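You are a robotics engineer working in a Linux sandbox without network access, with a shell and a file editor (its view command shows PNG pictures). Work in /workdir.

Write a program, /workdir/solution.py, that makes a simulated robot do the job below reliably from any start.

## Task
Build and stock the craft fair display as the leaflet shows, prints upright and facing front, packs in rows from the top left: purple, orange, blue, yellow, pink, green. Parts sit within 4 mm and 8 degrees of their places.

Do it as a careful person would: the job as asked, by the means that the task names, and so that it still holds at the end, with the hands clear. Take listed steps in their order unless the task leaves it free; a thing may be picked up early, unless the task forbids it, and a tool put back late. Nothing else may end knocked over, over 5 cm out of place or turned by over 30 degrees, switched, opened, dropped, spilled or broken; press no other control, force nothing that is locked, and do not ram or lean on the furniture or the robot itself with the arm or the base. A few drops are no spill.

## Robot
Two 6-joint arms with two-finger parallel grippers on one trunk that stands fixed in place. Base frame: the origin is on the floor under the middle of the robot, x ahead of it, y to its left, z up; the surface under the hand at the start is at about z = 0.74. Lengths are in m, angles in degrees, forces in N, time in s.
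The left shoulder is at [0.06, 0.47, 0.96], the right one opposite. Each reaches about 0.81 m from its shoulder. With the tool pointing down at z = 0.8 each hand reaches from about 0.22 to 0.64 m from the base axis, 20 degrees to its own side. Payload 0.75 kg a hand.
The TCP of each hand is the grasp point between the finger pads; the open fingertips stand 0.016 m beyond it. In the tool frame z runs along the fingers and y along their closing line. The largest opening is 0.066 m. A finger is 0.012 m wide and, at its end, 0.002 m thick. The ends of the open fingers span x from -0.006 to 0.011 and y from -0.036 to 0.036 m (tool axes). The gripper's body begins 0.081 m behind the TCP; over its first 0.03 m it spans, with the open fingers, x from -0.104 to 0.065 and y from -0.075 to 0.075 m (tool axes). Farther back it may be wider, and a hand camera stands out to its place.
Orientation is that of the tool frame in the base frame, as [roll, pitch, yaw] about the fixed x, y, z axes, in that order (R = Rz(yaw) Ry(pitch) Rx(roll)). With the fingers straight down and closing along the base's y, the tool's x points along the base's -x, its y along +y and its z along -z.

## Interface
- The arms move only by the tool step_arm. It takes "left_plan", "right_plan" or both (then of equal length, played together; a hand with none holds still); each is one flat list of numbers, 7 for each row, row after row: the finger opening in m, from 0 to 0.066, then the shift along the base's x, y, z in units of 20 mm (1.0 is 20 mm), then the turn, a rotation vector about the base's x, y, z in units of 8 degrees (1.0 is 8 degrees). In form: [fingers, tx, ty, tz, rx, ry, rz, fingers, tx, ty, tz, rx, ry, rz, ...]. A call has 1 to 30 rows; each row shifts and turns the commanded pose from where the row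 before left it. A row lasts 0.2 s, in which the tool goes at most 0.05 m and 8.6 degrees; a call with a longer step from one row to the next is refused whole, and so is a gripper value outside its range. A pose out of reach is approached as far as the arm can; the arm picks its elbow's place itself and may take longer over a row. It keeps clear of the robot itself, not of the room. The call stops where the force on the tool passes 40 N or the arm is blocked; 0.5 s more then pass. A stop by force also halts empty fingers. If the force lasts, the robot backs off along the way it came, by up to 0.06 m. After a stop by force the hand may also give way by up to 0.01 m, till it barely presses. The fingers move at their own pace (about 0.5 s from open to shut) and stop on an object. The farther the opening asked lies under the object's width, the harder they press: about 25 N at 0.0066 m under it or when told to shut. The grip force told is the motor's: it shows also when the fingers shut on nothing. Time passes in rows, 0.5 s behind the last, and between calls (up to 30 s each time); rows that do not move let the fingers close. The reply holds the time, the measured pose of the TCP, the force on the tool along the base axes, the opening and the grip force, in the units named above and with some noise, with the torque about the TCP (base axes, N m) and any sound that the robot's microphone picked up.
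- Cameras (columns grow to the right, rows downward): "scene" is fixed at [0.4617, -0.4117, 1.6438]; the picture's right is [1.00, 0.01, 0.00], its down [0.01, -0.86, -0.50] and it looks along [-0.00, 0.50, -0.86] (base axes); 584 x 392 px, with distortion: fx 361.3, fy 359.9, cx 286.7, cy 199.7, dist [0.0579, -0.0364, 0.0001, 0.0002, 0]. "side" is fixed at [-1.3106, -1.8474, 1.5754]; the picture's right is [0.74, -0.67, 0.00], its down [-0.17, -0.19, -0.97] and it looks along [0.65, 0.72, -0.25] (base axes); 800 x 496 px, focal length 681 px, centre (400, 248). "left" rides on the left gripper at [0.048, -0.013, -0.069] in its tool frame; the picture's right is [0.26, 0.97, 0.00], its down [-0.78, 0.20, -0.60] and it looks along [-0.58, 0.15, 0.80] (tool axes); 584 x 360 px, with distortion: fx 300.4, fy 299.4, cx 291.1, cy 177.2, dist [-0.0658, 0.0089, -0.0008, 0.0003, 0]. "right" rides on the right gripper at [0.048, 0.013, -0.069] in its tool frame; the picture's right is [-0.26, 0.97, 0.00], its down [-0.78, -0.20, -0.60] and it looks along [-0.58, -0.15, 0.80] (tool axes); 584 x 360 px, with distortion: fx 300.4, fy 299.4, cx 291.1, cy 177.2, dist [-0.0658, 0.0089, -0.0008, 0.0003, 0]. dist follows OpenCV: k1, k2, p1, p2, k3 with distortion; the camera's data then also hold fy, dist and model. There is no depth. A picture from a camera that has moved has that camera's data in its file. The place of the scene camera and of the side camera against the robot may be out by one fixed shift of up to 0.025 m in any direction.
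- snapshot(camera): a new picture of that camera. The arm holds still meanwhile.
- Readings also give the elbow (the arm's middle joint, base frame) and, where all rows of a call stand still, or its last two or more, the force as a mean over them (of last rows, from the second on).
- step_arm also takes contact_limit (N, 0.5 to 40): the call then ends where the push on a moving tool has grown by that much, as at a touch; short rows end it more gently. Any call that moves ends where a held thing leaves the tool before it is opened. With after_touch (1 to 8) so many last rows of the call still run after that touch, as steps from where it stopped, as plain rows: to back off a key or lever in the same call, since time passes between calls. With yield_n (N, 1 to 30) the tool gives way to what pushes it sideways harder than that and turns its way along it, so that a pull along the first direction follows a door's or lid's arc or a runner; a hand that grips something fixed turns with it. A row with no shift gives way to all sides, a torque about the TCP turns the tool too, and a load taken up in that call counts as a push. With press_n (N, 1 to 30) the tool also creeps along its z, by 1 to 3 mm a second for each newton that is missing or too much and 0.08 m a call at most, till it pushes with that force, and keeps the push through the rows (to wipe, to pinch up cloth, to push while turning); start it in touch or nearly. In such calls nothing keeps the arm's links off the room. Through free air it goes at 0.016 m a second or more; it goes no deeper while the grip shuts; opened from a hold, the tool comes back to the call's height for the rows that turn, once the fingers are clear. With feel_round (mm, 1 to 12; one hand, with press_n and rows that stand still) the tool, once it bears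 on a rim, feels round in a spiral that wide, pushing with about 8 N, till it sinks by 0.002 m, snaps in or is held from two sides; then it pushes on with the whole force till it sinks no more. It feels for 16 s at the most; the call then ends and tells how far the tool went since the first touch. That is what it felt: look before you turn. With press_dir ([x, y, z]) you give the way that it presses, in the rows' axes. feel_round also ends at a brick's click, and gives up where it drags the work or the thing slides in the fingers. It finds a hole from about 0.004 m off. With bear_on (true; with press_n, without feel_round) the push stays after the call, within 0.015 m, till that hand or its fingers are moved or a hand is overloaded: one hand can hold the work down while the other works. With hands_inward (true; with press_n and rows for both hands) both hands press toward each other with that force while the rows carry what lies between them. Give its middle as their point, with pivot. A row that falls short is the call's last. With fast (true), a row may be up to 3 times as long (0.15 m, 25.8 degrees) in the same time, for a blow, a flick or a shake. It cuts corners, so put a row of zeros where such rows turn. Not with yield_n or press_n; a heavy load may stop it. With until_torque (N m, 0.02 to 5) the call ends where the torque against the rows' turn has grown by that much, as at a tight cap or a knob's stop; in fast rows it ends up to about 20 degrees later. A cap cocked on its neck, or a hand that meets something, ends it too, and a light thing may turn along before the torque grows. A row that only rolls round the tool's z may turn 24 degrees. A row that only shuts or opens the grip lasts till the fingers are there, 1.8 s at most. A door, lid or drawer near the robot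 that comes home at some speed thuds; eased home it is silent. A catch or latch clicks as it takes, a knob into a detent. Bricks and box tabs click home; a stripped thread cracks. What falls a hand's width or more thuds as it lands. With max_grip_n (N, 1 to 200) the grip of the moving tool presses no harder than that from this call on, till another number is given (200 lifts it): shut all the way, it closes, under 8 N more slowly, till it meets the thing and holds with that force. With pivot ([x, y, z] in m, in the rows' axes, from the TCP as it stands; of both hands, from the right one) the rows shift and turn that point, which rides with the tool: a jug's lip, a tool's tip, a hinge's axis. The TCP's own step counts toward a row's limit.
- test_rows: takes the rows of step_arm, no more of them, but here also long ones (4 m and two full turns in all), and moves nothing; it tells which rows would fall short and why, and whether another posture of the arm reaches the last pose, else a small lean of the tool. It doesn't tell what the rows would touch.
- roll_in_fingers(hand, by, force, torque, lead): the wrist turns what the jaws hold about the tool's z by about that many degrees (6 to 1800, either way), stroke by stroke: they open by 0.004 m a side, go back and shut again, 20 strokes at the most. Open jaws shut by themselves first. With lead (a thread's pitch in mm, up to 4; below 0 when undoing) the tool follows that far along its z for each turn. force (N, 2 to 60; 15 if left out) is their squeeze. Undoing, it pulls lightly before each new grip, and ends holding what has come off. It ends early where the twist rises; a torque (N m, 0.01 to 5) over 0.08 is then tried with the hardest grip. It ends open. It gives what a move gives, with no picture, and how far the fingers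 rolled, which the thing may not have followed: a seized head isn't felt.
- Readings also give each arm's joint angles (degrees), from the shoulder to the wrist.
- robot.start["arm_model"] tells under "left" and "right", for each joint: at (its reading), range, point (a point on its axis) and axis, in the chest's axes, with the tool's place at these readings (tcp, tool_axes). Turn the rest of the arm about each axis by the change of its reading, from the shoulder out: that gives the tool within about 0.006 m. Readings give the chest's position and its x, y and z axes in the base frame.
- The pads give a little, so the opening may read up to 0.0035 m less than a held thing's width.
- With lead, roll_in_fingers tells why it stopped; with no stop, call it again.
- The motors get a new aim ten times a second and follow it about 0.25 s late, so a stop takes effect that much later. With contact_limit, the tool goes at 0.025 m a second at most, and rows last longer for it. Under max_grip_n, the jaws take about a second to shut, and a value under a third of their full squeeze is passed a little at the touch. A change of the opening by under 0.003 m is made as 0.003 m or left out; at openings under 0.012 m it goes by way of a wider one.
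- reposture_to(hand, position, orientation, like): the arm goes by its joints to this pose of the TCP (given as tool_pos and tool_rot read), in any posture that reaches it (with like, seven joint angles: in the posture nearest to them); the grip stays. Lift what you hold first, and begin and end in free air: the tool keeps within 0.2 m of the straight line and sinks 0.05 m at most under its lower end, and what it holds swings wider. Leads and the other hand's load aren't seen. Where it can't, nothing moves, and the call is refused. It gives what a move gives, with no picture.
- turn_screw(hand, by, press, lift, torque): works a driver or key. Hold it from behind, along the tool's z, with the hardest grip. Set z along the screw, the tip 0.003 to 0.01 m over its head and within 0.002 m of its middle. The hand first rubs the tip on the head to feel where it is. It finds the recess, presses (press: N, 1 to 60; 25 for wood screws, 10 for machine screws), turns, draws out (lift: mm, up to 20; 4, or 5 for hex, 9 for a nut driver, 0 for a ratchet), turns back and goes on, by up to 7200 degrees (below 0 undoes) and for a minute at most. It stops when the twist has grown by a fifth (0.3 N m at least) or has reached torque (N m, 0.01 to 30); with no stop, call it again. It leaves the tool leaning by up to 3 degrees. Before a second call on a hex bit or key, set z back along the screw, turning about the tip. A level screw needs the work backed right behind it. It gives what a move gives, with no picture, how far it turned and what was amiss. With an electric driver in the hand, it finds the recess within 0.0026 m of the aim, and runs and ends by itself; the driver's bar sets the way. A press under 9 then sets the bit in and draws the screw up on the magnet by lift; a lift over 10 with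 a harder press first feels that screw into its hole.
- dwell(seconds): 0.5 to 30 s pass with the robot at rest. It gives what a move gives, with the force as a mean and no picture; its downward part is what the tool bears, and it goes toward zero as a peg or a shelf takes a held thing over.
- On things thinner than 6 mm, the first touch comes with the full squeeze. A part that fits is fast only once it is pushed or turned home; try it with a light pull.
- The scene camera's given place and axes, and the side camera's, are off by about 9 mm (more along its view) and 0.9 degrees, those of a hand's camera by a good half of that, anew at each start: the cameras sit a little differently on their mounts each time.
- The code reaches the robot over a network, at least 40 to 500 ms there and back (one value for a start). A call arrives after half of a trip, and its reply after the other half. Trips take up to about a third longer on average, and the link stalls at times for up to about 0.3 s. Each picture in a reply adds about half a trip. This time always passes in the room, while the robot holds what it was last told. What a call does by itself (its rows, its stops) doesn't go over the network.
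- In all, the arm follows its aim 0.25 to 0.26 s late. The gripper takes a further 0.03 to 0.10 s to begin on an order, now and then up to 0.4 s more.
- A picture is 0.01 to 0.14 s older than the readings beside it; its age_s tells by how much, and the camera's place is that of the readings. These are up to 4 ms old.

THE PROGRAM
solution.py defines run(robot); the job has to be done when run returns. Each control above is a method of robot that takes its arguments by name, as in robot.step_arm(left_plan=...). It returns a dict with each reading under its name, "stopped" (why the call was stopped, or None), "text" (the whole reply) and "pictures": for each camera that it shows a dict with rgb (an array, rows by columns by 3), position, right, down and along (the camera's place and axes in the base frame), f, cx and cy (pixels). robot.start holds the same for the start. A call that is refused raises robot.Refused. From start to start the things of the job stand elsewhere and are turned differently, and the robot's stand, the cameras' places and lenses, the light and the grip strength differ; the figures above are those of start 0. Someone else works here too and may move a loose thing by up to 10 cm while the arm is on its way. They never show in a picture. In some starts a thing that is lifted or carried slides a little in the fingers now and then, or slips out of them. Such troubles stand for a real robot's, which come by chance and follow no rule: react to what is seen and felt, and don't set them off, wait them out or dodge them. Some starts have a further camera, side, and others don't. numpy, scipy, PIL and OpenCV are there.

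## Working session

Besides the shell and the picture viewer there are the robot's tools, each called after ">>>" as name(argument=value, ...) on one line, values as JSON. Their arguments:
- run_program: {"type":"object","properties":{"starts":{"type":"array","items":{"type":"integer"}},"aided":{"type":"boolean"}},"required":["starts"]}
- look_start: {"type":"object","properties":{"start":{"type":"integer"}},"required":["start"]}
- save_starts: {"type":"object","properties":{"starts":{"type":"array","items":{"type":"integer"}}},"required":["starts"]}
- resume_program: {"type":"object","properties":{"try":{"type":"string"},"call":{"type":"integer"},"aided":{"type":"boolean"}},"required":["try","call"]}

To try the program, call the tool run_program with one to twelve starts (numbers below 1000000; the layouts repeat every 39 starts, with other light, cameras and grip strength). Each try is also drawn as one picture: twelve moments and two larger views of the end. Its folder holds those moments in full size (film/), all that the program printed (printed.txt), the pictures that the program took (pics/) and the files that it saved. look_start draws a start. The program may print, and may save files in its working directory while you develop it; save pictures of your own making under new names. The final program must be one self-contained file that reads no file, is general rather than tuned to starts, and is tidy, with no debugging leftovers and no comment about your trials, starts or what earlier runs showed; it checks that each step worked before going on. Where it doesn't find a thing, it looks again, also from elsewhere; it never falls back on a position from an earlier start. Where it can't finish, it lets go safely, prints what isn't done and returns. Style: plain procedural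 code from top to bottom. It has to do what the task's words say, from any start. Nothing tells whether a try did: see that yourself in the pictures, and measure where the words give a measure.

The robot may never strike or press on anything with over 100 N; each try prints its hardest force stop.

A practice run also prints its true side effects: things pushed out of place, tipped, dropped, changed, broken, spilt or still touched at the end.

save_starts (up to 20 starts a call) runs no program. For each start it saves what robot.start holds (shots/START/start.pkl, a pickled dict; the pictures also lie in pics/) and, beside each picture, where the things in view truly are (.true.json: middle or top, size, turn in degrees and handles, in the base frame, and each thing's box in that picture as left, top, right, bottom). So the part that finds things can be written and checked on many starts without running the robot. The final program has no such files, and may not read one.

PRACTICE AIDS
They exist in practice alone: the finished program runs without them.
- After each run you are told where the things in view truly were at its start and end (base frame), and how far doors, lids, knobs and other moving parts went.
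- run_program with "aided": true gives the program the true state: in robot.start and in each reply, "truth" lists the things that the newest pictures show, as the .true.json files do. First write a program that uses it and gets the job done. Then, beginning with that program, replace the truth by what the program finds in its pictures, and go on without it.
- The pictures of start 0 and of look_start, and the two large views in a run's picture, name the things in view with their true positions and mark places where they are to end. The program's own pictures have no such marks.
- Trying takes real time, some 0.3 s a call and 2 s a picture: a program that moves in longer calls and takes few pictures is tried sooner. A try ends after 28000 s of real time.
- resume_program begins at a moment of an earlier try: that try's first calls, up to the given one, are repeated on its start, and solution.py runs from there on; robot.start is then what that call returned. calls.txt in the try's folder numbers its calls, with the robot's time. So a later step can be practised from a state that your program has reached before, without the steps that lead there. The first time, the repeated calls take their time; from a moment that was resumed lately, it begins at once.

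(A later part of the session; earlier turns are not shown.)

```bash
cd /workdir; ls runs | tail -30
```

```text
018_start42
018_start44
018_start47
018_start49
019_start18
020_start19
020_start22
020_start30
020_start31
020_start35
020_start37
020_start40
020_start42
020_start44
020_start47
020_start49
020_start52
021_start42
022_start19
022_start30
022_start31
022_start35
022_start37
022_start41
022_start43
022_start44
022_start45
022_start46
022_start47
022_start52
```

```bash
cd /workdir && cat src/60_look.py
```

```text
# ---------------------------------------------------------------- looking

DOUBT = {'stored': [0.6, 0.6, 0.3, 1.5, 1.5, 0.8], 'placed': [1, 1, 0.8, 2, 2, 1], 'loose': [3, 3, 1.5, 2, 2, 2.5],
         'held': [4, 0.8, 4, 1.5, 4, 1.5]}
UNTRIED_WAYS = np.array([0, -6, -6, -6.0])


class Setback(Exception):
    """A step did not come off; the job looks afresh and tries again."""


def on_table(world):
    return [p for p in world.parts if p.state in ('stored', 'loose', 'placed')]


def finger_items(chain, width):
    return [item(finger_shape(k), chain + [node(frame(Y * k * width / 2))], 'finger') for k in (-1, 1)]


def table_items(world, chain=()):
    return ([item(shape, [*chain, world.base] if name == 'base' else chain, name) for name, shape in world.fixtures.items()]
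            + [item(p.kind.shape, [*chain, *p.chain], p.name) for p in on_table(world)])


def arm_items(world, looking=None):
    items = []
    for arm in world.arms:
        items += finger_items([arm.node], arm.width)
        items += [item(shape, [node(F)], 'arm') for shape, F in zip(link_shapes(), arm_frames(arm, arm.q))]
        if arm is not looking:
            items.append(item(palm_shape(arm.side), [arm.node], 'arm'))
        if arm.part:
            items.append(item(arm.part.kind.shape, arm.part.chain, arm.part.name))
    return items


def frozen(view, items):
    """The view with its camera, and these items, held as they are now."""
    return Bag(rgb=view.rgb, lens=view.lens, chain=[node(chain_frame(view.chain))],
               arms=[item(it.shape, [node(chain_frame(it.chain))], 'arm') for it in items])


def known_names(world):
    return set(world.fixtures) | {p.name for p in world.parts if p.state in ('stored', 'placed')}


def doubt(n, sigma, level=False):
    """Give a node a fresh prior about where it is now; with level, sigma is along the board's axes."""
    axes = carry_over(frame(R=n.T[:3, :3])) if level else np.eye(6)
    n.T0, n.cov = n.T, axes @ np.diag(np.square(sigma)) @ axes.T


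def doubt_part(part):
    """Give a part a fresh prior; a loose one that lies nearly level is likely to lie quite level."""
    doubt(part.node, DOUBT[part.state], level=part.state != 'held')
    T = part.node.T
    up = T[:3, np.abs(T[2, :3]).argmax()]
    tilt = np.cross(up * np.sign(up[2]), Z)
    if part.state == 'loose' and length(tilt) < 0.2:
        part.node.T0 = T @ from_six(np.r_[0, 0, 0, np.degrees(tilt @ T[:3, :3])])


def share_found(m, names):
    """The share of the named things' visible edge that the pictures bear out, and how much of it is visible."""
    rows = np.isin(m.name, list(names)) & ~m.faint if m else np.zeros(0, bool)
    return (m.found[rows].mean() if rows.any() else 0), rows.sum()


def evidence(m, part):
    """How much more of the part's edge is borne out than would be by chance."""
    return (m.found - np.where(m.faint, 0.35, 0.5) * part.kind.clarity)[m.name == part.name].sum() if m else -np.inf


def sees(m, part, least=0.6):
    share, amount = share_found(m, [part.name])
    return share > least * part.kind.clarity and amount >= 12


def refutes(m, part):
    share, amount = share_found(m, [part.name])
    return share < (0.45 if part.state == 'loose' else 0.35) * part.kind.clarity and amount >= 25


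def hand_view(world, arm):
    picture = world.robot.snapshot(camera=arm.name)['pictures'][arm.name]
    camera = read_camera(picture)
    arm.stated_mounts.append(to_six(inv(arm.reading) @ camera))
    take_pose(arm, camera @ inv(from_six(np.median(arm.stated_mounts, 0))))
    arm.plan = [arm.q]
    return make_view(picture, [arm.node, arm.mount])


def seek(views, part, tools, known, reaches, plain=0.86):
    """Search for the part near where it is thought to be, and farther off for as long as it isn't plainly there.
    With a far reach, it may also have swivelled in the fingers, or have been pushed along its length."""
    free, best, first = [*tools, part.node], None, part.node.T
    searches = [(reach, None) for reach in reaches]
    if max(reaches) > 1 and part.state == 'held':
        searches += [(1, spin(1, a * k) @ first) for a in (20, 40, 60, 80) for k in (-1, 1)]
    if max(reaches) > 1 and part.state == 'loose' and part.sort == 'shelf':
        searches += [(1.5, frame(first[:3, 1] * d * k) @ first) for d in (20, 40, 60, 80, 100) for k in (-1, 1)]
    for reach, guess in searches:
        if guess is not None:
            part.node.T = part.node.T0 = guess
        m = fit(views, free, known | {part.name}, int(40 + 160 * reach), 3, tools, reach)
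        if best is None or evidence(m, part) > evidence(best[0], part) + 3 * reach + 12 * (guess is not None):
            best = m, [(n.T, n.T0) for n in free]
        for n, poses in zip(free, best[1]):
            n.T, n.T0 = poses
        enough = 1 if reach < 1 else 0.8 if part.state == 'loose' else 0.75 if reach < 2 and guess is None else 0.65
        if sees(best[0], part, min(plain, enough) / part.kind.clarity):
            break
    return best[0]


def tell_way(views, part, tools, known):
    """Try the ways round in which the part looks nearly the same, and keep the one that this look
    and the earlier ones bear out best."""
    last, free = part.chain[-1], [*tools, part.node]
    first, trials, worths = [(n.T, n.T0) for n in [last, *free]], [], []
    for way in [np.eye(4), *part.kind.lookalikes]:
        for n, poses in zip([last, *free], first):
            n.T, n.T0 = poses
        last.T, last.T0 = last.T @ way, last.T0 @ way
        worths.append(evidence(fit(views, free, known | {part.name}, 0), part))
        trials.append([(n.T, n.T0) for n in [last, *free]])
    part.ways = 0.7 * part.ways + np.maximum(np.array(worths) - max(worths), -40)
    best = part.ways.argmax()
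    part.ways = np.roll(part.ways - part.ways.max(), -best)
    for n, poses in zip([last, *free], trials[best]):
        n.T, n.T0 = poses


def look(world, arms, parts=(), tries=30, touching=()):
    """Take a picture with each arm, and fit these arms and the parts to it, the first part most thoroughly.
    Gives the measurement, or None if the pictures don't show what is known to be there."""
    views = [hand_view(world, arm) for arm in arms]
    for view, arm in zip(views, arms):
        view.items = table_items(world) + arm_items(world, arm)
    everything = [*parts, *(p for p in on_table(world) if all(p is not q for q in parts))]
    before = [p.node.T for p in everything]
    for p in everything:
        doubt_part(p)
    carriers = [arm for arm in world.arms if any(arm is a for a in arms) or any(arm.part is p for p in parts)]
    for arm in carriers:
        doubt_tool(arm)
        if any(arm is a for a in touching):
            arm.node.cov = arm.node.cov + np.diag(np.square(spread(0.8, 0.3)))
    tools, known = [arm.node for arm in carriers], known_names(world) - {p.name for p in parts}
    fit(views, tools, known, tries, 2)
    for p in parts[1:]:
        seek(views, p, tools, known, [0.8])
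    for p in parts[:1]:
        m = seek(views, p, tools, known, [0.25, 1, 0.4, 2.5])
        if p.kind.lookalikes and sees(m, p, 0.55):
            tell_way(views, p, tools, known)
    m = fit(views, tools + [p.node for p in everything], known | {p.name for p in everything}, 0)
    share, amount = share_found(m, known)
    sound = m is not None and (share > 0.55 or amount < 40)
    for k, (p, T) in enumerate(zip(everything, before)):
        if k >= len(parts) or not sound or not sees(m, p, 0.55):
            p.node.T = T
    for arm in carriers:
        if not sound:
            arm.node.T = arm.node.T0
        elif all(arm is not a for a in touching):
            learn_errors(arm)
    if sound:
        m.views = [frozen(view, arm_items(world, arm)) for view, arm in zip(views, arms)]
    return m if sound else None


def calibrate_cameras(world):
    """Find how each hand's camera sits, from the outline of its fingers against the bright room."""
    views = {arm.name: [] for arm in world.arms}
    for k, (bend, opening) in enumerate([(45, 66), (45, 36), (25, 66), (60, 50), (30, 30), (70, 66)]):
        for arm in world.arms:
            set_opening(arm, opening)
            follow(arm, [arm.q, np.r_[PARKED[:4], bend, 25 * (k // 2)]])
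        play(world)
        sure = k > 0
        for arm in world.arms:
            view = hand_view(world, arm)
            view.chain, view.items = [arm.mount], finger_items([], arm.width)
            views[arm.name].append(view)
            if k > 0:
                arm.mount.T = arm.mount.T0
                m = fit(views[arm.name], [arm.mount], tries=200, rounds=4)
                sure &= m is not None and m.found.mean() > 0.5 and np.sqrt(np.diag(m.cov)[:3]).max() < 0.7
        if sure:
            return


# ---------------------------------------------------------------- finding the board and the loose parts

MAT_HEIGHT = 748
CELL, FIELD, STRAY = 3.0, ((-260, 280), (-570, 570)), 200


def cells(x, y, step):
    return np.stack(np.meshgrid(np.arange(*x, step), np.arange(*y, step), 0.0, indexing='ij'), -1)[:, :, 0]


def survey_view(view):
    """Note for each second pixel which known item it shows and how far off that is,
    and for each pixel whether known things account for an edge there."""
    h, w = view.rgb.shape[:2]
    pixels = np.stack(np.meshgrid(np.arange(0, w, 2), np.arange(0, h, 2)), -1)
    depth, which = cast(view, pixel_rays(view, pixels))
    view.depth = cv2.erode(np.minimum(depth, 1e4).astype(np.float32).reshape(pixels.shape[:2]), np.ones((3, 3)))
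    view.shows = np.array([it.name for it in view.items] + [''])[which].reshape(pixels.shape[:2])
    view.tones = np.array([it.shape.tone for it in view.items] + [MIXED])[which].reshape(pixels.shape[:2])
    view.white = np.median(view.rgb[::2, ::2][view.shows == 'table'], 0) if (view.shows == 'table').sum() > 200 else np.full(3, 180.0)
    plain = [it.name for it in view.items if it.name.split()[0] in ('table', 'mat', 'base', 'side', 'shelf')]
    busy = np.kron(~np.isin(view.shows, plain + ['']), np.ones((2, 2), np.uint8))
    edged = [k for k, it in enumerate(view.items) if len(it.shape.p)]
    if edged:
        busy[tuple(np.round(edge_samples(view, edged, 1.5).pixel).astype(int).T[::-1])] = 1
    view.accounted = cv2.dilate(busy, np.ones((4, 4)))
    return view


def accounted(view, pixels):
    return cv2.remap(view.accounted, pixels.astype(np.float32), None, cv2.INTER_NEAREST) > 0


def laid_out(view, points):
    """The colours at a grid of points, which of them are in plain view, and their pixels."""
    local = put(inv(chain_frame(view.chain)), points)
    pixels = project(view, local).astype(np.float32)
    depth = cv2.remap(view.depth, pixels / 2, None, cv2.INTER_NEAREST)
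    return colours_at(view, pixels), in_picture(view, pixels) & (local[..., 2] > 20) & (local[..., 2] < depth + 6), pixels


def peaks(score, count, apart):
    """The rows and columns of the highest peaks of a map."""
    tops = np.argwhere(score >= cv2.dilate(score, np.ones((apart, apart))))
    return tops[np.argsort(-score[tuple(tops.T)])[:count]]


def scene_view(world, picture):
    """A picture of the scene camera, in the robot's frame."""
    for arm in world.arms:
        place_arm(arm, arm.shoulder)
    return frozen(make_view(picture, [node(read_camera(picture))]), arm_items(world))


def find_board(world, views):
    """Find the mat and the base in the scene camera's pictures, and tell the arms where they stand."""
    step, stated, total, count = 5, chain_frame(views[0].chain), 0, 1e-6
    area, patch = cells((50, 900), (-650, 850), step) + MAT_HEIGHT * Z, cells((-250, 250), (-500, 500), step)
    for view in views:
        view.items = view.arms
        survey_view(view)
        colours, plain, _ = laid_out(view, area)
        bright = colours.mean(2) / np.percentile(colours.mean(2)[plain], 75)
        total, count = total + (np.clip(bright, 0.3, 0.8) - 0.55) * plain, count + plain
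    yaws, matches = np.arange(-12, 13, 3), []
    for yaw in yaws:
        local = patch @ turn(Z, yaw)
        off_mat, off_base = box_distance(world.fixtures['mat'], local - Z), box_distance(world.fixtures['base'], local + Z)
        pattern = np.where(off_mat > 0, 1.0 * (off_mat < 30), -0.5) + 1.5 * (off_base == 0)
        matches.append(cv2.matchTemplate((total / count).astype(np.float32), pattern.astype(np.float32), cv2.TM_CCORR))
    best = 0.5, None
    for i, j in peaks(np.max(matches, 0), 4, 9):
        yaw = yaws[np.array(matches)[:, i, j].argmax()]
        board = node(frame(area[i, j] - patch[0, 0], turn(Z, yaw)), [20, 20, 20, 0.8, 0.8, 2])
        for view in views:
            view.items = view.arms + table_items(world, [board])
        share = share_found(fit(views, [board], known_names(world), 300, 4), ['mat', 'base'])[0]
        if share > best[0]:
            best = share, board.T
        if share > 0.75:
            break
    if best[1] is None:
        return False
    R = turn(Z, to_six(best[1])[5])
    board = frame((stated[:3, 3] - R @ put(inv(best[1]), stated[:3, 3])) * [1, 1, 0] + MAT_HEIGHT * Z, R)
    for arm in world.arms:
        place_arm(arm, inv(board) @ arm.shoulder)
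    return True


def furnish(world, views):
    for view in views:
        view.items = table_items(world) + view.arms


def survey(world, views):
    furnish(world, views)
    for view in views:
        survey_view(view)


def ground_under(world, points):
    """The height of the table, the mat or the base under the points."""
    over = [box_distance(world.fixtures[name], points * [1, 1, 0] + z * Z) == 0 for name, z in (('base', 1), ('mat', -1))]
    return np.select(over, [14, 0], -8)


def hue_and_strength(view, colours):
    """Hue in degrees and strength of colours, as they would be in white light."""
    hsv = cv2.cvtColor((colours / view.white * view.white.mean()).reshape(-1, 1, 3).astype(np.float32), cv2.COLOR_RGB2HSV)
    hsv = hsv.reshape(colours.shape)
    return hsv[..., 0], hsv[..., 1] * np.clip((hsv[..., 2] - 50) / 40, 0, 1)


def likeness(view, colours, hue):
    found, strength = hue_and_strength(view, colours)
    return np.exp(-(((found - hue + 180) % 360 - 180) / 22) ** 2) * np.clip(strength / 0.3, 0, 1) ** 2


def colour_votes(views, part):
    """How much of each of the packs' colours the part shows."""
    votes = np.full(len(PACK_HUES), 0.1)
    for view in views:
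        colours = view.rgb[::2, ::2][view.shows == part.name]
        if len(colours):
            votes += [likeness(view, colours, hue).sum() for hue in PACK_HUES.values()]
    return votes / votes.sum()


def outline_guesses(world, views, kind, rest, count):
    """Poses at which the pictures show an outline like that of the part's top, when it lies turned by rest."""
    low = put(rest, np.vstack(kind.shape.solids))[:, 2].min()
    rest = raised(rest, -low)
    rest[:2, 3] -= put(rest, kind.shape.centre)[:2]
    points, along = put(rest, kind.shape.p), kind.shape.along @ rest[:3, :3].T
    top = (points[:, 2] > points[:, 2].max() - 0.5) & (np.abs(along[:, 2]) < 0.1)
    area = cells(*FIELD, CELL)
    area[..., 2] = ground_under(world, area)
    total, weight = 0, 1.0
    for view in views:
        colours, plain, pixels = laid_out(view, area + points[:, 2].max() * Z)
        gx, gy = (cv2.Sobel(np.log(colours + 40), cv2.CV_32F, *d) / 4 for d in ((0, 1), (1, 0)))
        slope = ((gx + 1j * gy) ** 2).mean(2)
        plain = cv2.erode((plain & ~accounted(view, pixels)).astype(np.uint8), np.ones((3, 3)))
        total, weight = total + plain * slope / (np.abs(slope) + 0.1 ** 2), weight + plain
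    field = cv2.GaussianBlur(np.dstack([(total / weight).real, (total / weight).imag]).astype(np.float32), (0, 0), 0.8)
    half, yaws, matches = int(kind.shape.radius / CELL) + 2, np.arange(0, 360, 2.0), []
    field = cv2.copyMakeBorder(field, *[half] * 4, cv2.BORDER_CONSTANT)
    for R in turn(Z, yaws):
        across = -((along[top] @ R.T) @ [1, 1j, 0]) ** 2
        pattern = np.zeros((2 * half + 1, 2 * half + 1, 2), np.float32)
        np.add.at(pattern, tuple(np.round((points[top] @ R.T)[:, :2] / CELL + half).astype(int).T), np.c_[across.real, across.imag])
        matches.append(cv2.matchTemplate(field, pattern, cv2.TM_CCORR))
    best, way = np.max(matches, 0), np.argmax(matches, 0)
    return [frame(area[i, j], turn(Z, yaws[way[i, j]])) @ rest for i, j in peaks(best, count, 7)]


def spray_guesses(world, views, kind, rest, count):
    """Poses at which the pictures show purple where the spray's collar and cap would be."""
    rest = raised(rest, -put(rest, corners((-17, 17), (-17, 17), (0, 58)))[:, 2].min())
    rest[:2, 3] -= put(rest, 84 * Z)[:2]
    area = cells(*FIELD, CELL)
    area[..., 2] = ground_under(world, area)
    total, weight = 0, 2.0
    for view, height in itertools.product(views, (70, 76, 92)):
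        colours, plain, pixels = laid_out(view, area + put(rest, height * Z))
        bare = cv2.remap(np.isin(view.shows, [*world.fixtures, '']).astype(np.uint8), pixels / 2, None, cv2.INTER_NEAREST)
        total, weight = total + likeness(view, colours, PACK_HUES['purple']) * plain * bare, weight + plain * bare
    score = cv2.GaussianBlur((total / weight).astype(np.float32), (0, 0), 2.5)
    return [frame(area[i, j], R) @ rest for i, j in peaks(score, count, 9) if score[i, j] > 0.08
            for R in turn(Z, np.arange(0, 360, 22.5))]


def tone_match(view, tone):
    """For each second pixel, how far its colour is of that tone."""
    colours = view.rgb[::2, ::2]
    hue, strength = hue_and_strength(view, colours)
    wooden = np.clip(strength / 0.1 - 1, 0, 1) * np.clip(3 - np.abs(hue - 37) / 6, 0, 1)
    bright = np.clip((colours.mean(2) / view.white.mean() - 0.35) / 0.15, 0, 1)
    return wooden if tone == WOODEN else (1 - wooden) * (1 - bright if tone == DARK else bright)


def signs_of(views, tone, points):
    """How far the views agree that something unknown of that tone fills each point, and that an edge runs through it."""
    body, rim, count = 0, 0, 1.0
    for view in views:
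        match, news = tone_match(view, tone), (view.tones != (tone or LIGHT)) & (view.tones != MIXED)
        slope = sum(cv2.Sobel(np.log(view.rgb + 40), cv2.CV_32F, *d) ** 2 for d in ((0, 1), (1, 0))).mean(2)
        edges = cv2.GaussianBlur(slope / (slope + 0.4 ** 2) * (view.accounted == 0), (0, 0), 2)[::2, ::2]
        maps = np.dstack([match * np.where(news, 1, 0.05) - 2 * (1 - match), edges]).astype(np.float32)
        _, plain, pixels = laid_out(view, points)
        values = cv2.remap(maps, pixels / 2, None, cv2.INTER_LINEAR) * plain[..., None]
        body, rim, count = body + values[..., 0], rim + values[..., 1], count + plain
    return np.where(count > 1, body / count, -0.5), rim / count


def leaning_guesses(world, views, part, count):
    """Poses of any tilt, near where the part was last, in which it fills what the views show of its tone,
    with its edges on theirs."""
    rng, step, shape = np.random.default_rng(world.effort), 4, part.kind.shape
    last = put(pose_of(part), shape.centre)
    space = cells(around(last[0], STRAY + shape.radius), around(last[1], STRAY + shape.radius), step)
    space = space[:, :, None] + np.arange(-10, 190, step)[:, None] * Z
    body, rim = (v.reshape(space.shape[:3]) for v in signs_of(views, shape.tone, space.reshape(len(space), -1, 3)))
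    inside = rng.permutation(part.kind.cloud.bundles.reshape(-1, 3))[:120] - shape.centre
    outline = rng.permutation(shape.p[np.isin(shape.rule, (0, 3))])[:120] - shape.centre

    def worth(poses):
        total = -(length((poses[:, :3, 3] - last)[:, :2]) / (3 * STRAY)) ** 2
        for values, points in ((body, inside), (2 * rim, outline)):
            index = np.moveaxis(put(poses, points) - space[0, 0, 0], -1, 0) / step
            total = total + map_coordinates(values, index, order=int(len(poses) < 500), cval=-0.5).mean(1)
        return total

    likely = np.argsort(-gaussian_filter(np.maximum(body, 0) + 2 * rim, 2).ravel())[:30000:6]
    poses = frame(space.reshape(-1, 3)[likely], Rotation.random(len(likely), rng).as_matrix())
    for stride in np.geomspace(25, 2, 8):
        best = worth(poses)
        for _ in range(25):
            tried = poses @ from_six(rng.normal(size=(len(poses), 6)) * stride * rng.random((len(poses), 6)) ** 2)
            found = worth(tried)
            poses[found > best], best = tried[found > best], np.maximum(found, best)
        poses = poses[np.argsort(-best)[:int(0.65 * len(poses))]]
    chosen = []
    for pose in poses:
        if len(chosen) < count and all(length(put(pose, outline) - put(T, outline)).max() > 16 for T in chosen):
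            chosen.append(pose)
    return [pose @ frame(-shape.centre) for pose in chosen]


def try_pose(world, views, part, pose, state='loose'):
    """Fit the part to the views from a guess. Gives the evidence for it, whether that suffices, and the pose."""
    last, half = pose_of(part), part.kind.shape.half
    set_down(part, pose, state)
    doubt(part.node, np.r_[4, 4, 4, np.clip(230 / np.sqrt(half @ half - half ** 2), 2, 12)] if state == 'loose' else DOUBT[state])
    furnish(world, views)
    m, pose = fit(views, [part.node], {part.name}, 40), part.node.T
    set_down(part, last, 'missing')
    for v in np.unique(m.view) if m and state == 'loose' and part.sort != 'spray' else ():
        m.name[np.flatnonzero(m.view == v)[accounted(views[v], m.pixel[None, m.view == v])[0]]] = ''
    return evidence(m, part), sees(m, part, 0.65) and evidence(m, part) > 12, pose, state


def stands_free(world, part, pose, state):
    """Whether the part could be at this pose without going through anything else, but for a corner in a slot."""
    others = [p for p in on_table(world) if p is not part]
    points, middle = put(raised(pose, 2), part.kind.cloud.bundles), put(pose, part.kind.shape.centre)
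    solids = fixed(world)[:len(world.fixtures)] + bulks(others) if state == 'loose' else []
    return (all((distance_to(shape, put(inv(T), points)) < -2.5).mean() <= 0.1 * part.seen for shape, T in solids)
            and all(distance_to(shape, middle) > 0 for shape in world.room)
            and all(length(put(pose_of(p), p.kind.shape.centre) - middle) > 12 for p in others if p.kind is part.kind))


def take_best(world, views, part, guesses):
    """Set the missing part down at the guess that the views bear out best, if they bear any out."""
    found = [try_pose(world, views, part, pose, state) for pose, state in guesses
             if stands_free(world, part, raised(pose, 13 * (state == 'loose')), state)]
    for _, enough, pose, state in sorted(found, key=lambda f: -f[0]):
        if enough and stands_free(world, part, pose, state):
            set_down(part, pose, state)
            part.ways = UNTRIED_WAYS
            return survey(world, views)


def find_in_slots(world, views, jobs, part):
    """Search the views for a missing part where it belongs."""
    places = [part.home] * bool(part.home) + [job for job in jobs if job.sort == part.sort and not job.part]
    take_best(world, views, part, [(place.goal, place.state) for place in places])


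def find_anywhere(world, views, part):
    """Search the views for a missing part on the whole table; one that was seen before may also lean on something."""
    search, count = (spray_guesses, 2) if part.sort == 'spray' else (outline_guesses, 4)
    for rests in [sum(part.kind.rests, [])] if part.seen else part.kind.rests:
        if part.state == 'missing':
            poses = [pose for rest in rests for pose in search(world, views, part.kind, rest, count)]
            poses += leaning_guesses(world, views, part, 16) if part.seen else []
            take_best(world, views, part, [(pose, 'loose') for pose in poses])
```

```bash
cd /workdir && cat src/90_run.py
```

```text
# ---------------------------------------------------------------- the job

MOST_STEPS, MOST_SETBACKS = 80, 7


def make_part(world, kind, name, pose=None):
    part = Bag(kind=world.kinds[kind], sort=kind, name=name, state='missing', node=node(np.eye(4)), job=None, colour=None,
               home=None, seen=False, ways=UNTRIED_WAYS)
    part.chain = [part.node]
    if pose is not None:
        set_down(part, pose, 'stored')
        part.home = Bag(goal=pose, state='stored', rests_on=[])
    return part


def set_down(part, pose, state):
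    part.node, part.state = node(pose), state
    part.chain = [part.node]


def make_world(robot):
    world = Bag(robot=robot, fixtures=fixture_shapes(), kinds=part_kinds(), effort=0, base=node(np.eye(4)),
                room=room_shapes(), stand=block((-300, 190), (-600, 600), (600, 838), DARK),
                arms=[make_arm(robot.start, 'left', -1), make_arm(robot.start, 'right', 1)])
    world.parts = [make_part(world, 'side', f'side {k + 1}', frame(p)) for k, p in enumerate(RACKS)]
    world.parts += [make_part(world, 'pack', f'pack {k + 1}', frame(p)) for k, p in enumerate(PACK_HOLDERS)]
    world.parts += [make_part(world, 'shelf', f'shelf {k + 1}') for k in range(3)]
    world.parts += [make_part(world, 'sign', 'sign', frame(SIGN_HOLDER)), make_part(world, 'spray', 'spray'),
                    make_part(world, 'tag', 'tag', frame(TAG_HOLDER))]
    return world


def make_jobs():
    """The leaflet's steps, in its order."""
    def job(name, sort, goal, rests_on=(), colour=None):
        return Bag(name=name, sort=sort, goal=goal, rests_on=list(rests_on), colour=colour, state='placed', part=None,
                   askew=False, setbacks=0)

    sides = [job(f'{name} side', 'side', frame((0, y, 3))) for name, y in zip(('left', 'right'), SIDE_SLOTS)]
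    shelves = [job(f'{name} shelf', 'shelf', frame((x, 0, z - NOTCH_DEPTH)), sides)
               for name, (x, z) in zip(('bottom', 'middle', 'top'), STEPS)]
    packs = []
    for k, colour in enumerate(PACK_HUES):
        shelf = shelves[2 - k // 2]
        slot = shelf.goal @ frame((0, 40 - 80 * (k % 2), SHELF_HEIGHT - PACK_DEPTH))
        packs.append(job(f'{colour} pack', 'pack', slot, [shelf], colour))
    return [*sides, *shelves, job('sign', 'sign', frame(SIGN_SLOT), sides), *packs,
            job('tester spray', 'spray', frame(POCKET, turn(Z, -90))), job('price tag', 'tag', frame(TAG_SLOT))]


def plan_held(world, arm, job, ends):
    """How the held part gets to its goal: straight from this hand, with its way round, or by a handover."""
    part, grip = arm.part, held_grip(arm)
    costs = [station_costs(arm, part.kind, grip, job.goal @ spin(2, t), part.kind.depth + HOVER, standing(world))[0][0]
             for t in part.kind.turns]
    limit = min(min(costs), 90)
    plan = Bag(taken=None, way=part.kind.turns[np.argmin(costs)]) if min(costs) < 90 else None
    for twice in (False, True):
        if limit > ends[arm.name].cost.min() + 3 * HANDOVER_COST * (1 + twice) or plan is None:
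            found = plan_from(world, part, arm, grip, np.zeros(1), arm.q[None], ends, limit, twice)
            if found:
                plan, limit = found, found.cost
    if plan is None:
        raise Setback(f'no way to bring the {part.name} to its place')
    return plan


def holder(world):
    return next((arm for arm in world.arms if arm.part), None)


def ends_of(world, part, job):
    return ends_for(world, part, job.goal, part.kind.depth + HOVER, standing(world, part))


def bring(world, job, ends):
    """Bring the held part to the job's goal, from hand to hand if need be."""
    for _ in range(4):
        plan = plan_held(world, holder(world), job, ends)
        if not plan.taken:
            return put_in(world, holder(world), job, plan.way)
        hand_over(world, plan)
    raise Setback('no grip reaches the place')


def put_back(world, jobs):
    """Put the held part into its holder, or upright on a free spot of the mat, or at worst down as it is held."""
    part = holder(world).part
    place = part.home or resting_place(world, jobs, part)
    try:
        bring(world, place, ends_of(world, part, place))
    except Setback:
        arm = holder(world)
        if not arm:
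            raise
        get_clear(world)
        spots = free_spots(world, jobs, part, (tool_at(arm, PARKED) @ in_hand(arm))[:3, :3])
        pose = min(spots, key=lambda T: station_costs(arm, part.kind, held_grip(arm), T, HOVER, standing(world))[0][0])
        put_in(world, arm, Bag(goal=pose, state='loose', rests_on=[]), 0)


def surroundings_at(world, jobs, part):
    """What will stand on the table when the part's turn comes at the latest."""
    earlier = jobs[:max(k for k, job in enumerate(jobs) if job.sort == part.sort)]
    staying = [p for p in on_table(world) if p is not part and all(p.sort != job.sort for job in earlier)]
    return fixed(world) + bulks(staying) + [(world.kinds[job.sort].bulk, job.goal) for job in earlier]


def ease(world, part, pose, obstacles):
    """The price of the easiest grip on the part."""
    return min(100, *((cost + grip_costs(part.kind, grips)).min() for _, grips, cost, _ in ways_to_take(world, part, pose, obstacles)))


def off_the_mat(part):
    """Whether the part leans or lies on something."""
    T = pose_of(part)
    return np.abs(T[2, :3]).max() < 0.99 or put(T, part.kind.cloud.bundles)[..., 2].min() > 5


def in_the_way(world, jobs, part):
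    """Whether the part lies where the display is to stand, or would be shut in by it."""
    pose, room = pose_of(part), np.full(1, 20.0)
    close_in(room, part.kind.cloud, pose[None], [(world.kinds[job.sort].bulk, job.goal) for job in jobs if not job.part])
    return room[0] < 20 or ease(world, part, pose, surroundings_at(world, jobs, part)) > ease(world, part, pose, standing(world, part)) + 12


def free_spots(world, jobs, part, R):
    """Poses on the mat at which the part, turned by R, is clear of the rest and of the display, the best first."""
    rng, count = np.random.default_rng(world.effort), 400
    points = part.kind.cloud.bundles.reshape(-1, 3) @ R.T
    middles = rng.uniform([-165, -410, 0], [20, 410, 0], (count, 3))
    poses = frame(middles - [*(R @ part.kind.shape.centre)[:2], points[:, 2].min()], R)
    room = np.minimum(480 - np.abs(middles[:, 1]) - np.ptp(points[:, 1]) / 2, 75)
    close_in(room, part.kind.cloud, poses, standing(world, part)[2:] + [(world.kinds[job.sort].bulk, job.goal) for job in jobs])
    order = np.argsort(np.abs(middles[:, 1] - pose_of(part)[1, 3]) / 30 + 30 * (np.abs(middles[:, 1]) < 180) - room)
    return [poses[k] for k in order[:20] if room[k] > 15 or k == order[0]]


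def resting_place(world, jobs, part):
    """A place on the mat where the part can stand till it is needed."""
    spots, later = free_spots(world, jobs, part, turn(Z, -90 * (part.sort == 'spray'))), surroundings_at(world, jobs, part)
    return Bag(goal=next((T for T in spots[:10] if ease(world, part, T, later) < 8), spots[0]), state='loose', rests_on=[])


def carry(world, plan, place, ends):
    pick_up(world, plan)
    if plan.taken:
        hand_over(world, plan)
    bring(world, place, ends)


def clear_the_way(world, jobs, job):
    """Move a loose part to a free spot if the job would shut it in. Tells whether one was moved."""
    for part in on_table(world):
        if part.state == 'loose' and not part.home and part.sort != job.sort and in_the_way(world, jobs, part):
            place = resting_place(world, jobs, part)
            ends = ends_of(world, part, place)
            plan = plan_pick(world, [part], ends, 60)
            if plan:
                carry(world, plan, place, ends)
                return True
    return False


def do_job(world, jobs, job):
    def suits(part):
        return part.sort == job.sort and part.colour == job.colour and not part.job

    if holder(world) and (not suits(holder(world).part) or job.setbacks % 4 == 3):
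        put_back(world, jobs)
        return take_stock(world, jobs)
    if holder(world):
        part = holder(world).part
        bring(world, job, ends_of(world, part, job))
    elif job.setbacks < 3 and clear_the_way(world, jobs, job):
        return
    else:
        parts = [p for p in on_table(world) if suits(p)]
        if not parts or (job.setbacks < 3 and any(suits(p) for p in lost_parts(world))):
            raise Setback('the part is not found')
        strays = [p for p in parts if p.state != 'stored' and len(parts) > 1]
        urgent = [p for p in strays if p.home or off_the_mat(p)] or [p for p in strays if in_the_way(world, jobs, p)]
        ends = ends_of(world, (urgent or parts)[0], job)
        plan = plan_pick(world, urgent, ends) or plan_pick(world, parts, ends)
        if plan is None:
            raise Setback('no way to take the part')
        part = plan.part
        carry(world, plan, job, ends)
    job.part, job.askew, part.job = part, False, job


def overview(world, views, times, reach=0, tries=30):
    """Add views from above till each spot of the mat, and as far as reach around it, is in so many of them."""
    spots = cells((-205 - reach / 5, 160 + reach * 0.7), (-450 - reach, 460 + reach), 28)
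    spots[..., 2] = ground_under(world, spots) + 20
    for step in range(5):
        survey(world, views)
        short = (np.full(spots.shape[:2], times) - sum(laid_out(view, spots)[1] for view in views)).clip(0)
        short *= np.all([distance_to(shape, put(inv(T), spots)) > 12 for shape, T in standing(world)[3:]], 0)
        arms = []
        for arm in world.arms:
            points = np.repeat(spots.reshape(-1, 3), (short * (spots[..., 1] * arm.side < 0)).ravel(), 0)
            other, world.effort = other_arm(world, arm), world.effort + 1
            if len(points) > 5 * times or (tries > 100 and len(arm.fixes) < 3):
                points = points if len(points) else spots.reshape(-1, 3)
                q = find_view(world, arm, points[::1 + len(points) // 200], 330, 450, swept_by(other, other.plan[-1:]), (50, 90), 3)
                if q is not None:
                    go_empty(world, arm, q, WIDE_OPEN)
                    arms.append(arm)
        if not arms:
            break
        move(world)
        for arm in arms:
            m = look(world, [arm], tries=tries)
            views += m.views if m else []
    return views


def get_bearings(world):
    """Learn how the cameras sit and where the arms stand at the board. Gives views of the whole table."""
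    scenes = [scene_view(world, world.robot.start['pictures']['scene'])]
    calibrate_cameras(world)
    for attempt in range(4):
        scenes.append(scene_view(world, world.robot.snapshot(camera='scene')['pictures']['scene']))
        if find_board(world, scenes):
            views = overview(world, [], 2, tries=400)
            if all(len(arm.fixes) >= 2 for arm in world.arms):
                return views
        for arm in world.arms:
            follow(arm, [arm.q, PARKED - [25, 15 + 8 * attempt, 0, 0, 0, 0]])
        move(world)
    raise Setback('the board is not found')


def follow_base(world, jobs, views):
    """If the base has been pushed, take the places and the parts in it along."""
    was = world.base.T
    furnish(world, views)
    doubt(world.base, [4, 4, 0.01, 0.01, 0.01, 1.5])
    m = fit(views, [world.base], {'base'}, 100)
    shift, ends = world.base.T @ inv(was), np.outer([-170, 170], Y)
    if share_found(m, ['base'])[0] < 0.7 or length(put(shift, ends) - ends).max() < 1:
        world.base.T = was
        return
    for job in jobs:
        job.goal = shift @ job.goal
    for part in world.parts:
        if part.state == 'placed':
            set_down(part, shift @ pose_of(part), 'placed')


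def review(world, jobs, views):
    """Check the parts on the table against the views, and which of the jobs are done."""
    for part in on_table(world):
        was, state = pose_of(part), part.state
        doubt_part(part)
        furnish(world, views)
        m = seek(views, part, [], set(), [0.25, 1, 3], 0.86 if state == 'loose' else 0.62)
        shift = length(put(pose_of(part), part.kind.cloud.bundles) - put(was, part.kind.cloud.bundles)).max()
        if not sees(m, part) or (state != 'loose' and shift < 3):
            set_down(part, was, 'missing' if refutes(m, part) else state)
        part.seen = True
    for job in reversed(jobs):
        fitting = [p for p in on_table(world) if p.sort == job.sort and p.colour == job.colour and in_place(p, job)]
        laden = job.part and any(j.part and any(job is under for under in j.rests_on) for j in jobs)
        job.part, job.askew = fitting[0] if fitting else job.part if laden else None, not fitting
        if job.part:
            set_down(job.part, way_round(job.part, job.goal), 'placed')
    for part in world.parts:
        part.job = next((job for job in jobs if job.part is part), None)


def tell_colours(world, views):
    packs = [p for p in on_table(world) if p.sort == 'pack' and p.state != 'placed']
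    taken = [p.colour for p in world.parts if p.sort == 'pack' and p.state in ('placed', 'held')]
    survey(world, views)
    votes = np.array([colour_votes(views, p) for p in packs]).reshape(-1, len(PACK_HUES))
    for i, j in zip(*linear_sum_assignment(votes - 9 * np.isin(list(PACK_HUES), taken), maximize=True)):
        packs[i].colour = list(PACK_HUES)[j]


def look_round(world, views, part):
    """Add near views, from all sides, of the spot where the part was last."""
    spot = frame(put(pose_of(part), part.kind.shape.centre) * [1, 1, 0])
    points, unknown = put(spot, grid((-80, 0, 80), (-80, 0, 80), (20, 70))), (block((-130, 130), (-130, 130), (0, 100), MIXED), spot)
    for arm in world.arms:
        other = other_arm(world, arm)
        travel(world, other, PARKED)
        for slope, heading in [((25, 50), (-126, -45)), ((25, 50), (-30, 30)), ((25, 50), (45, 126)), ((60, 90), (-126, 126))]:
            q = find_view(world, arm, points, 230, 360, swept_by(other, [PARKED]) + [unknown], slope, 3, heading)
            if q is not None:
                go_empty(world, arm, q, WIDE_OPEN)
                move(world)
                m = look(world, [arm])
                views += m.views if m else []
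        move(world)
    survey(world, views)


def lost_parts(world):
    return [p for p in world.parts if p.state == 'missing' and p.seen]


def find_parts(world, jobs, views, parts, visited):
    """Search for the missing parts. One that was seen before is looked for in the slots first,
    and then from near by, unless that spot is among the visited ones."""
    survey(world, views)
    for part in parts:
        if part.seen:
            find_in_slots(world, views, jobs, part)
        if part.seen and part.state == 'missing' and all(length(pose_of(part)[:2, 3] - spot) > 80 for spot in visited):
            visited.append(pose_of(part)[:2, 3])
            look_round(world, views, part)
            find_in_slots(world, views, jobs, part)
        if part.state == 'missing':
            find_anywhere(world, views, part)


def take_stock(world, jobs, views=None):
    """Look over the whole table, and from further places for as long as a part is missing."""
    views, visited = views or overview(world, [], 1), []
    follow_base(world, jobs, views)
    find_parts(world, jobs, views, lost_parts(world), visited)
    for times in (2, 3, None):
        review(world, jobs, views)
        find_parts(world, jobs, views, [p for p in world.parts if p.state == 'missing'], visited)
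        tell_colours(world, views)
        if times is None or all(p.state != 'missing' for p in world.parts):
            return review(world, jobs, views)
        overview(world, views, times, 100)


def build(world, jobs):
    take_stock(world, jobs, get_bearings(world))
    stale = False
    for _ in range(MOST_STEPS):
        job = next((job for job in jobs if not job.part), None)
        try:
            if stale or job is None:
                get_clear(world)
                if not holder(world):
                    take_stock(world, jobs)
                stale = False
                if all(job.part for job in jobs):
                    return
            elif job.setbacks >= MOST_SETBACKS:
                return
            else:
                world.effort = job.setbacks
                do_job(world, jobs, job)
        except Setback as setback:
            print(f'{job.name if job else "last check"}: {setback}')
            stale, world.effort = True, world.effort + 1
            if job:
                job.setbacks += 1


def withdraw(world, jobs):
    """Put down what is still held, and take the hands clear of the table."""
    for world.effort in range(3):
        try:
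            get_clear(world)
            if holder(world):
                put_back(world, jobs)
            for arm in world.arms:
                travel(world, arm, PARKED)
            return move(world)
        except Setback as setback:
            print(f'withdrawing: {setback}')


def run(robot):
    world, jobs = make_world(robot), make_jobs()
    try:
        build(world, jobs)
    except Setback as setback:
        print(setback)
    withdraw(world, jobs)
    undone = [job.name for job in jobs if not job.part or job.askew]
    print('Not done: ' + ', '.join(undone) if undone else 'The display is built and stocked.')
```

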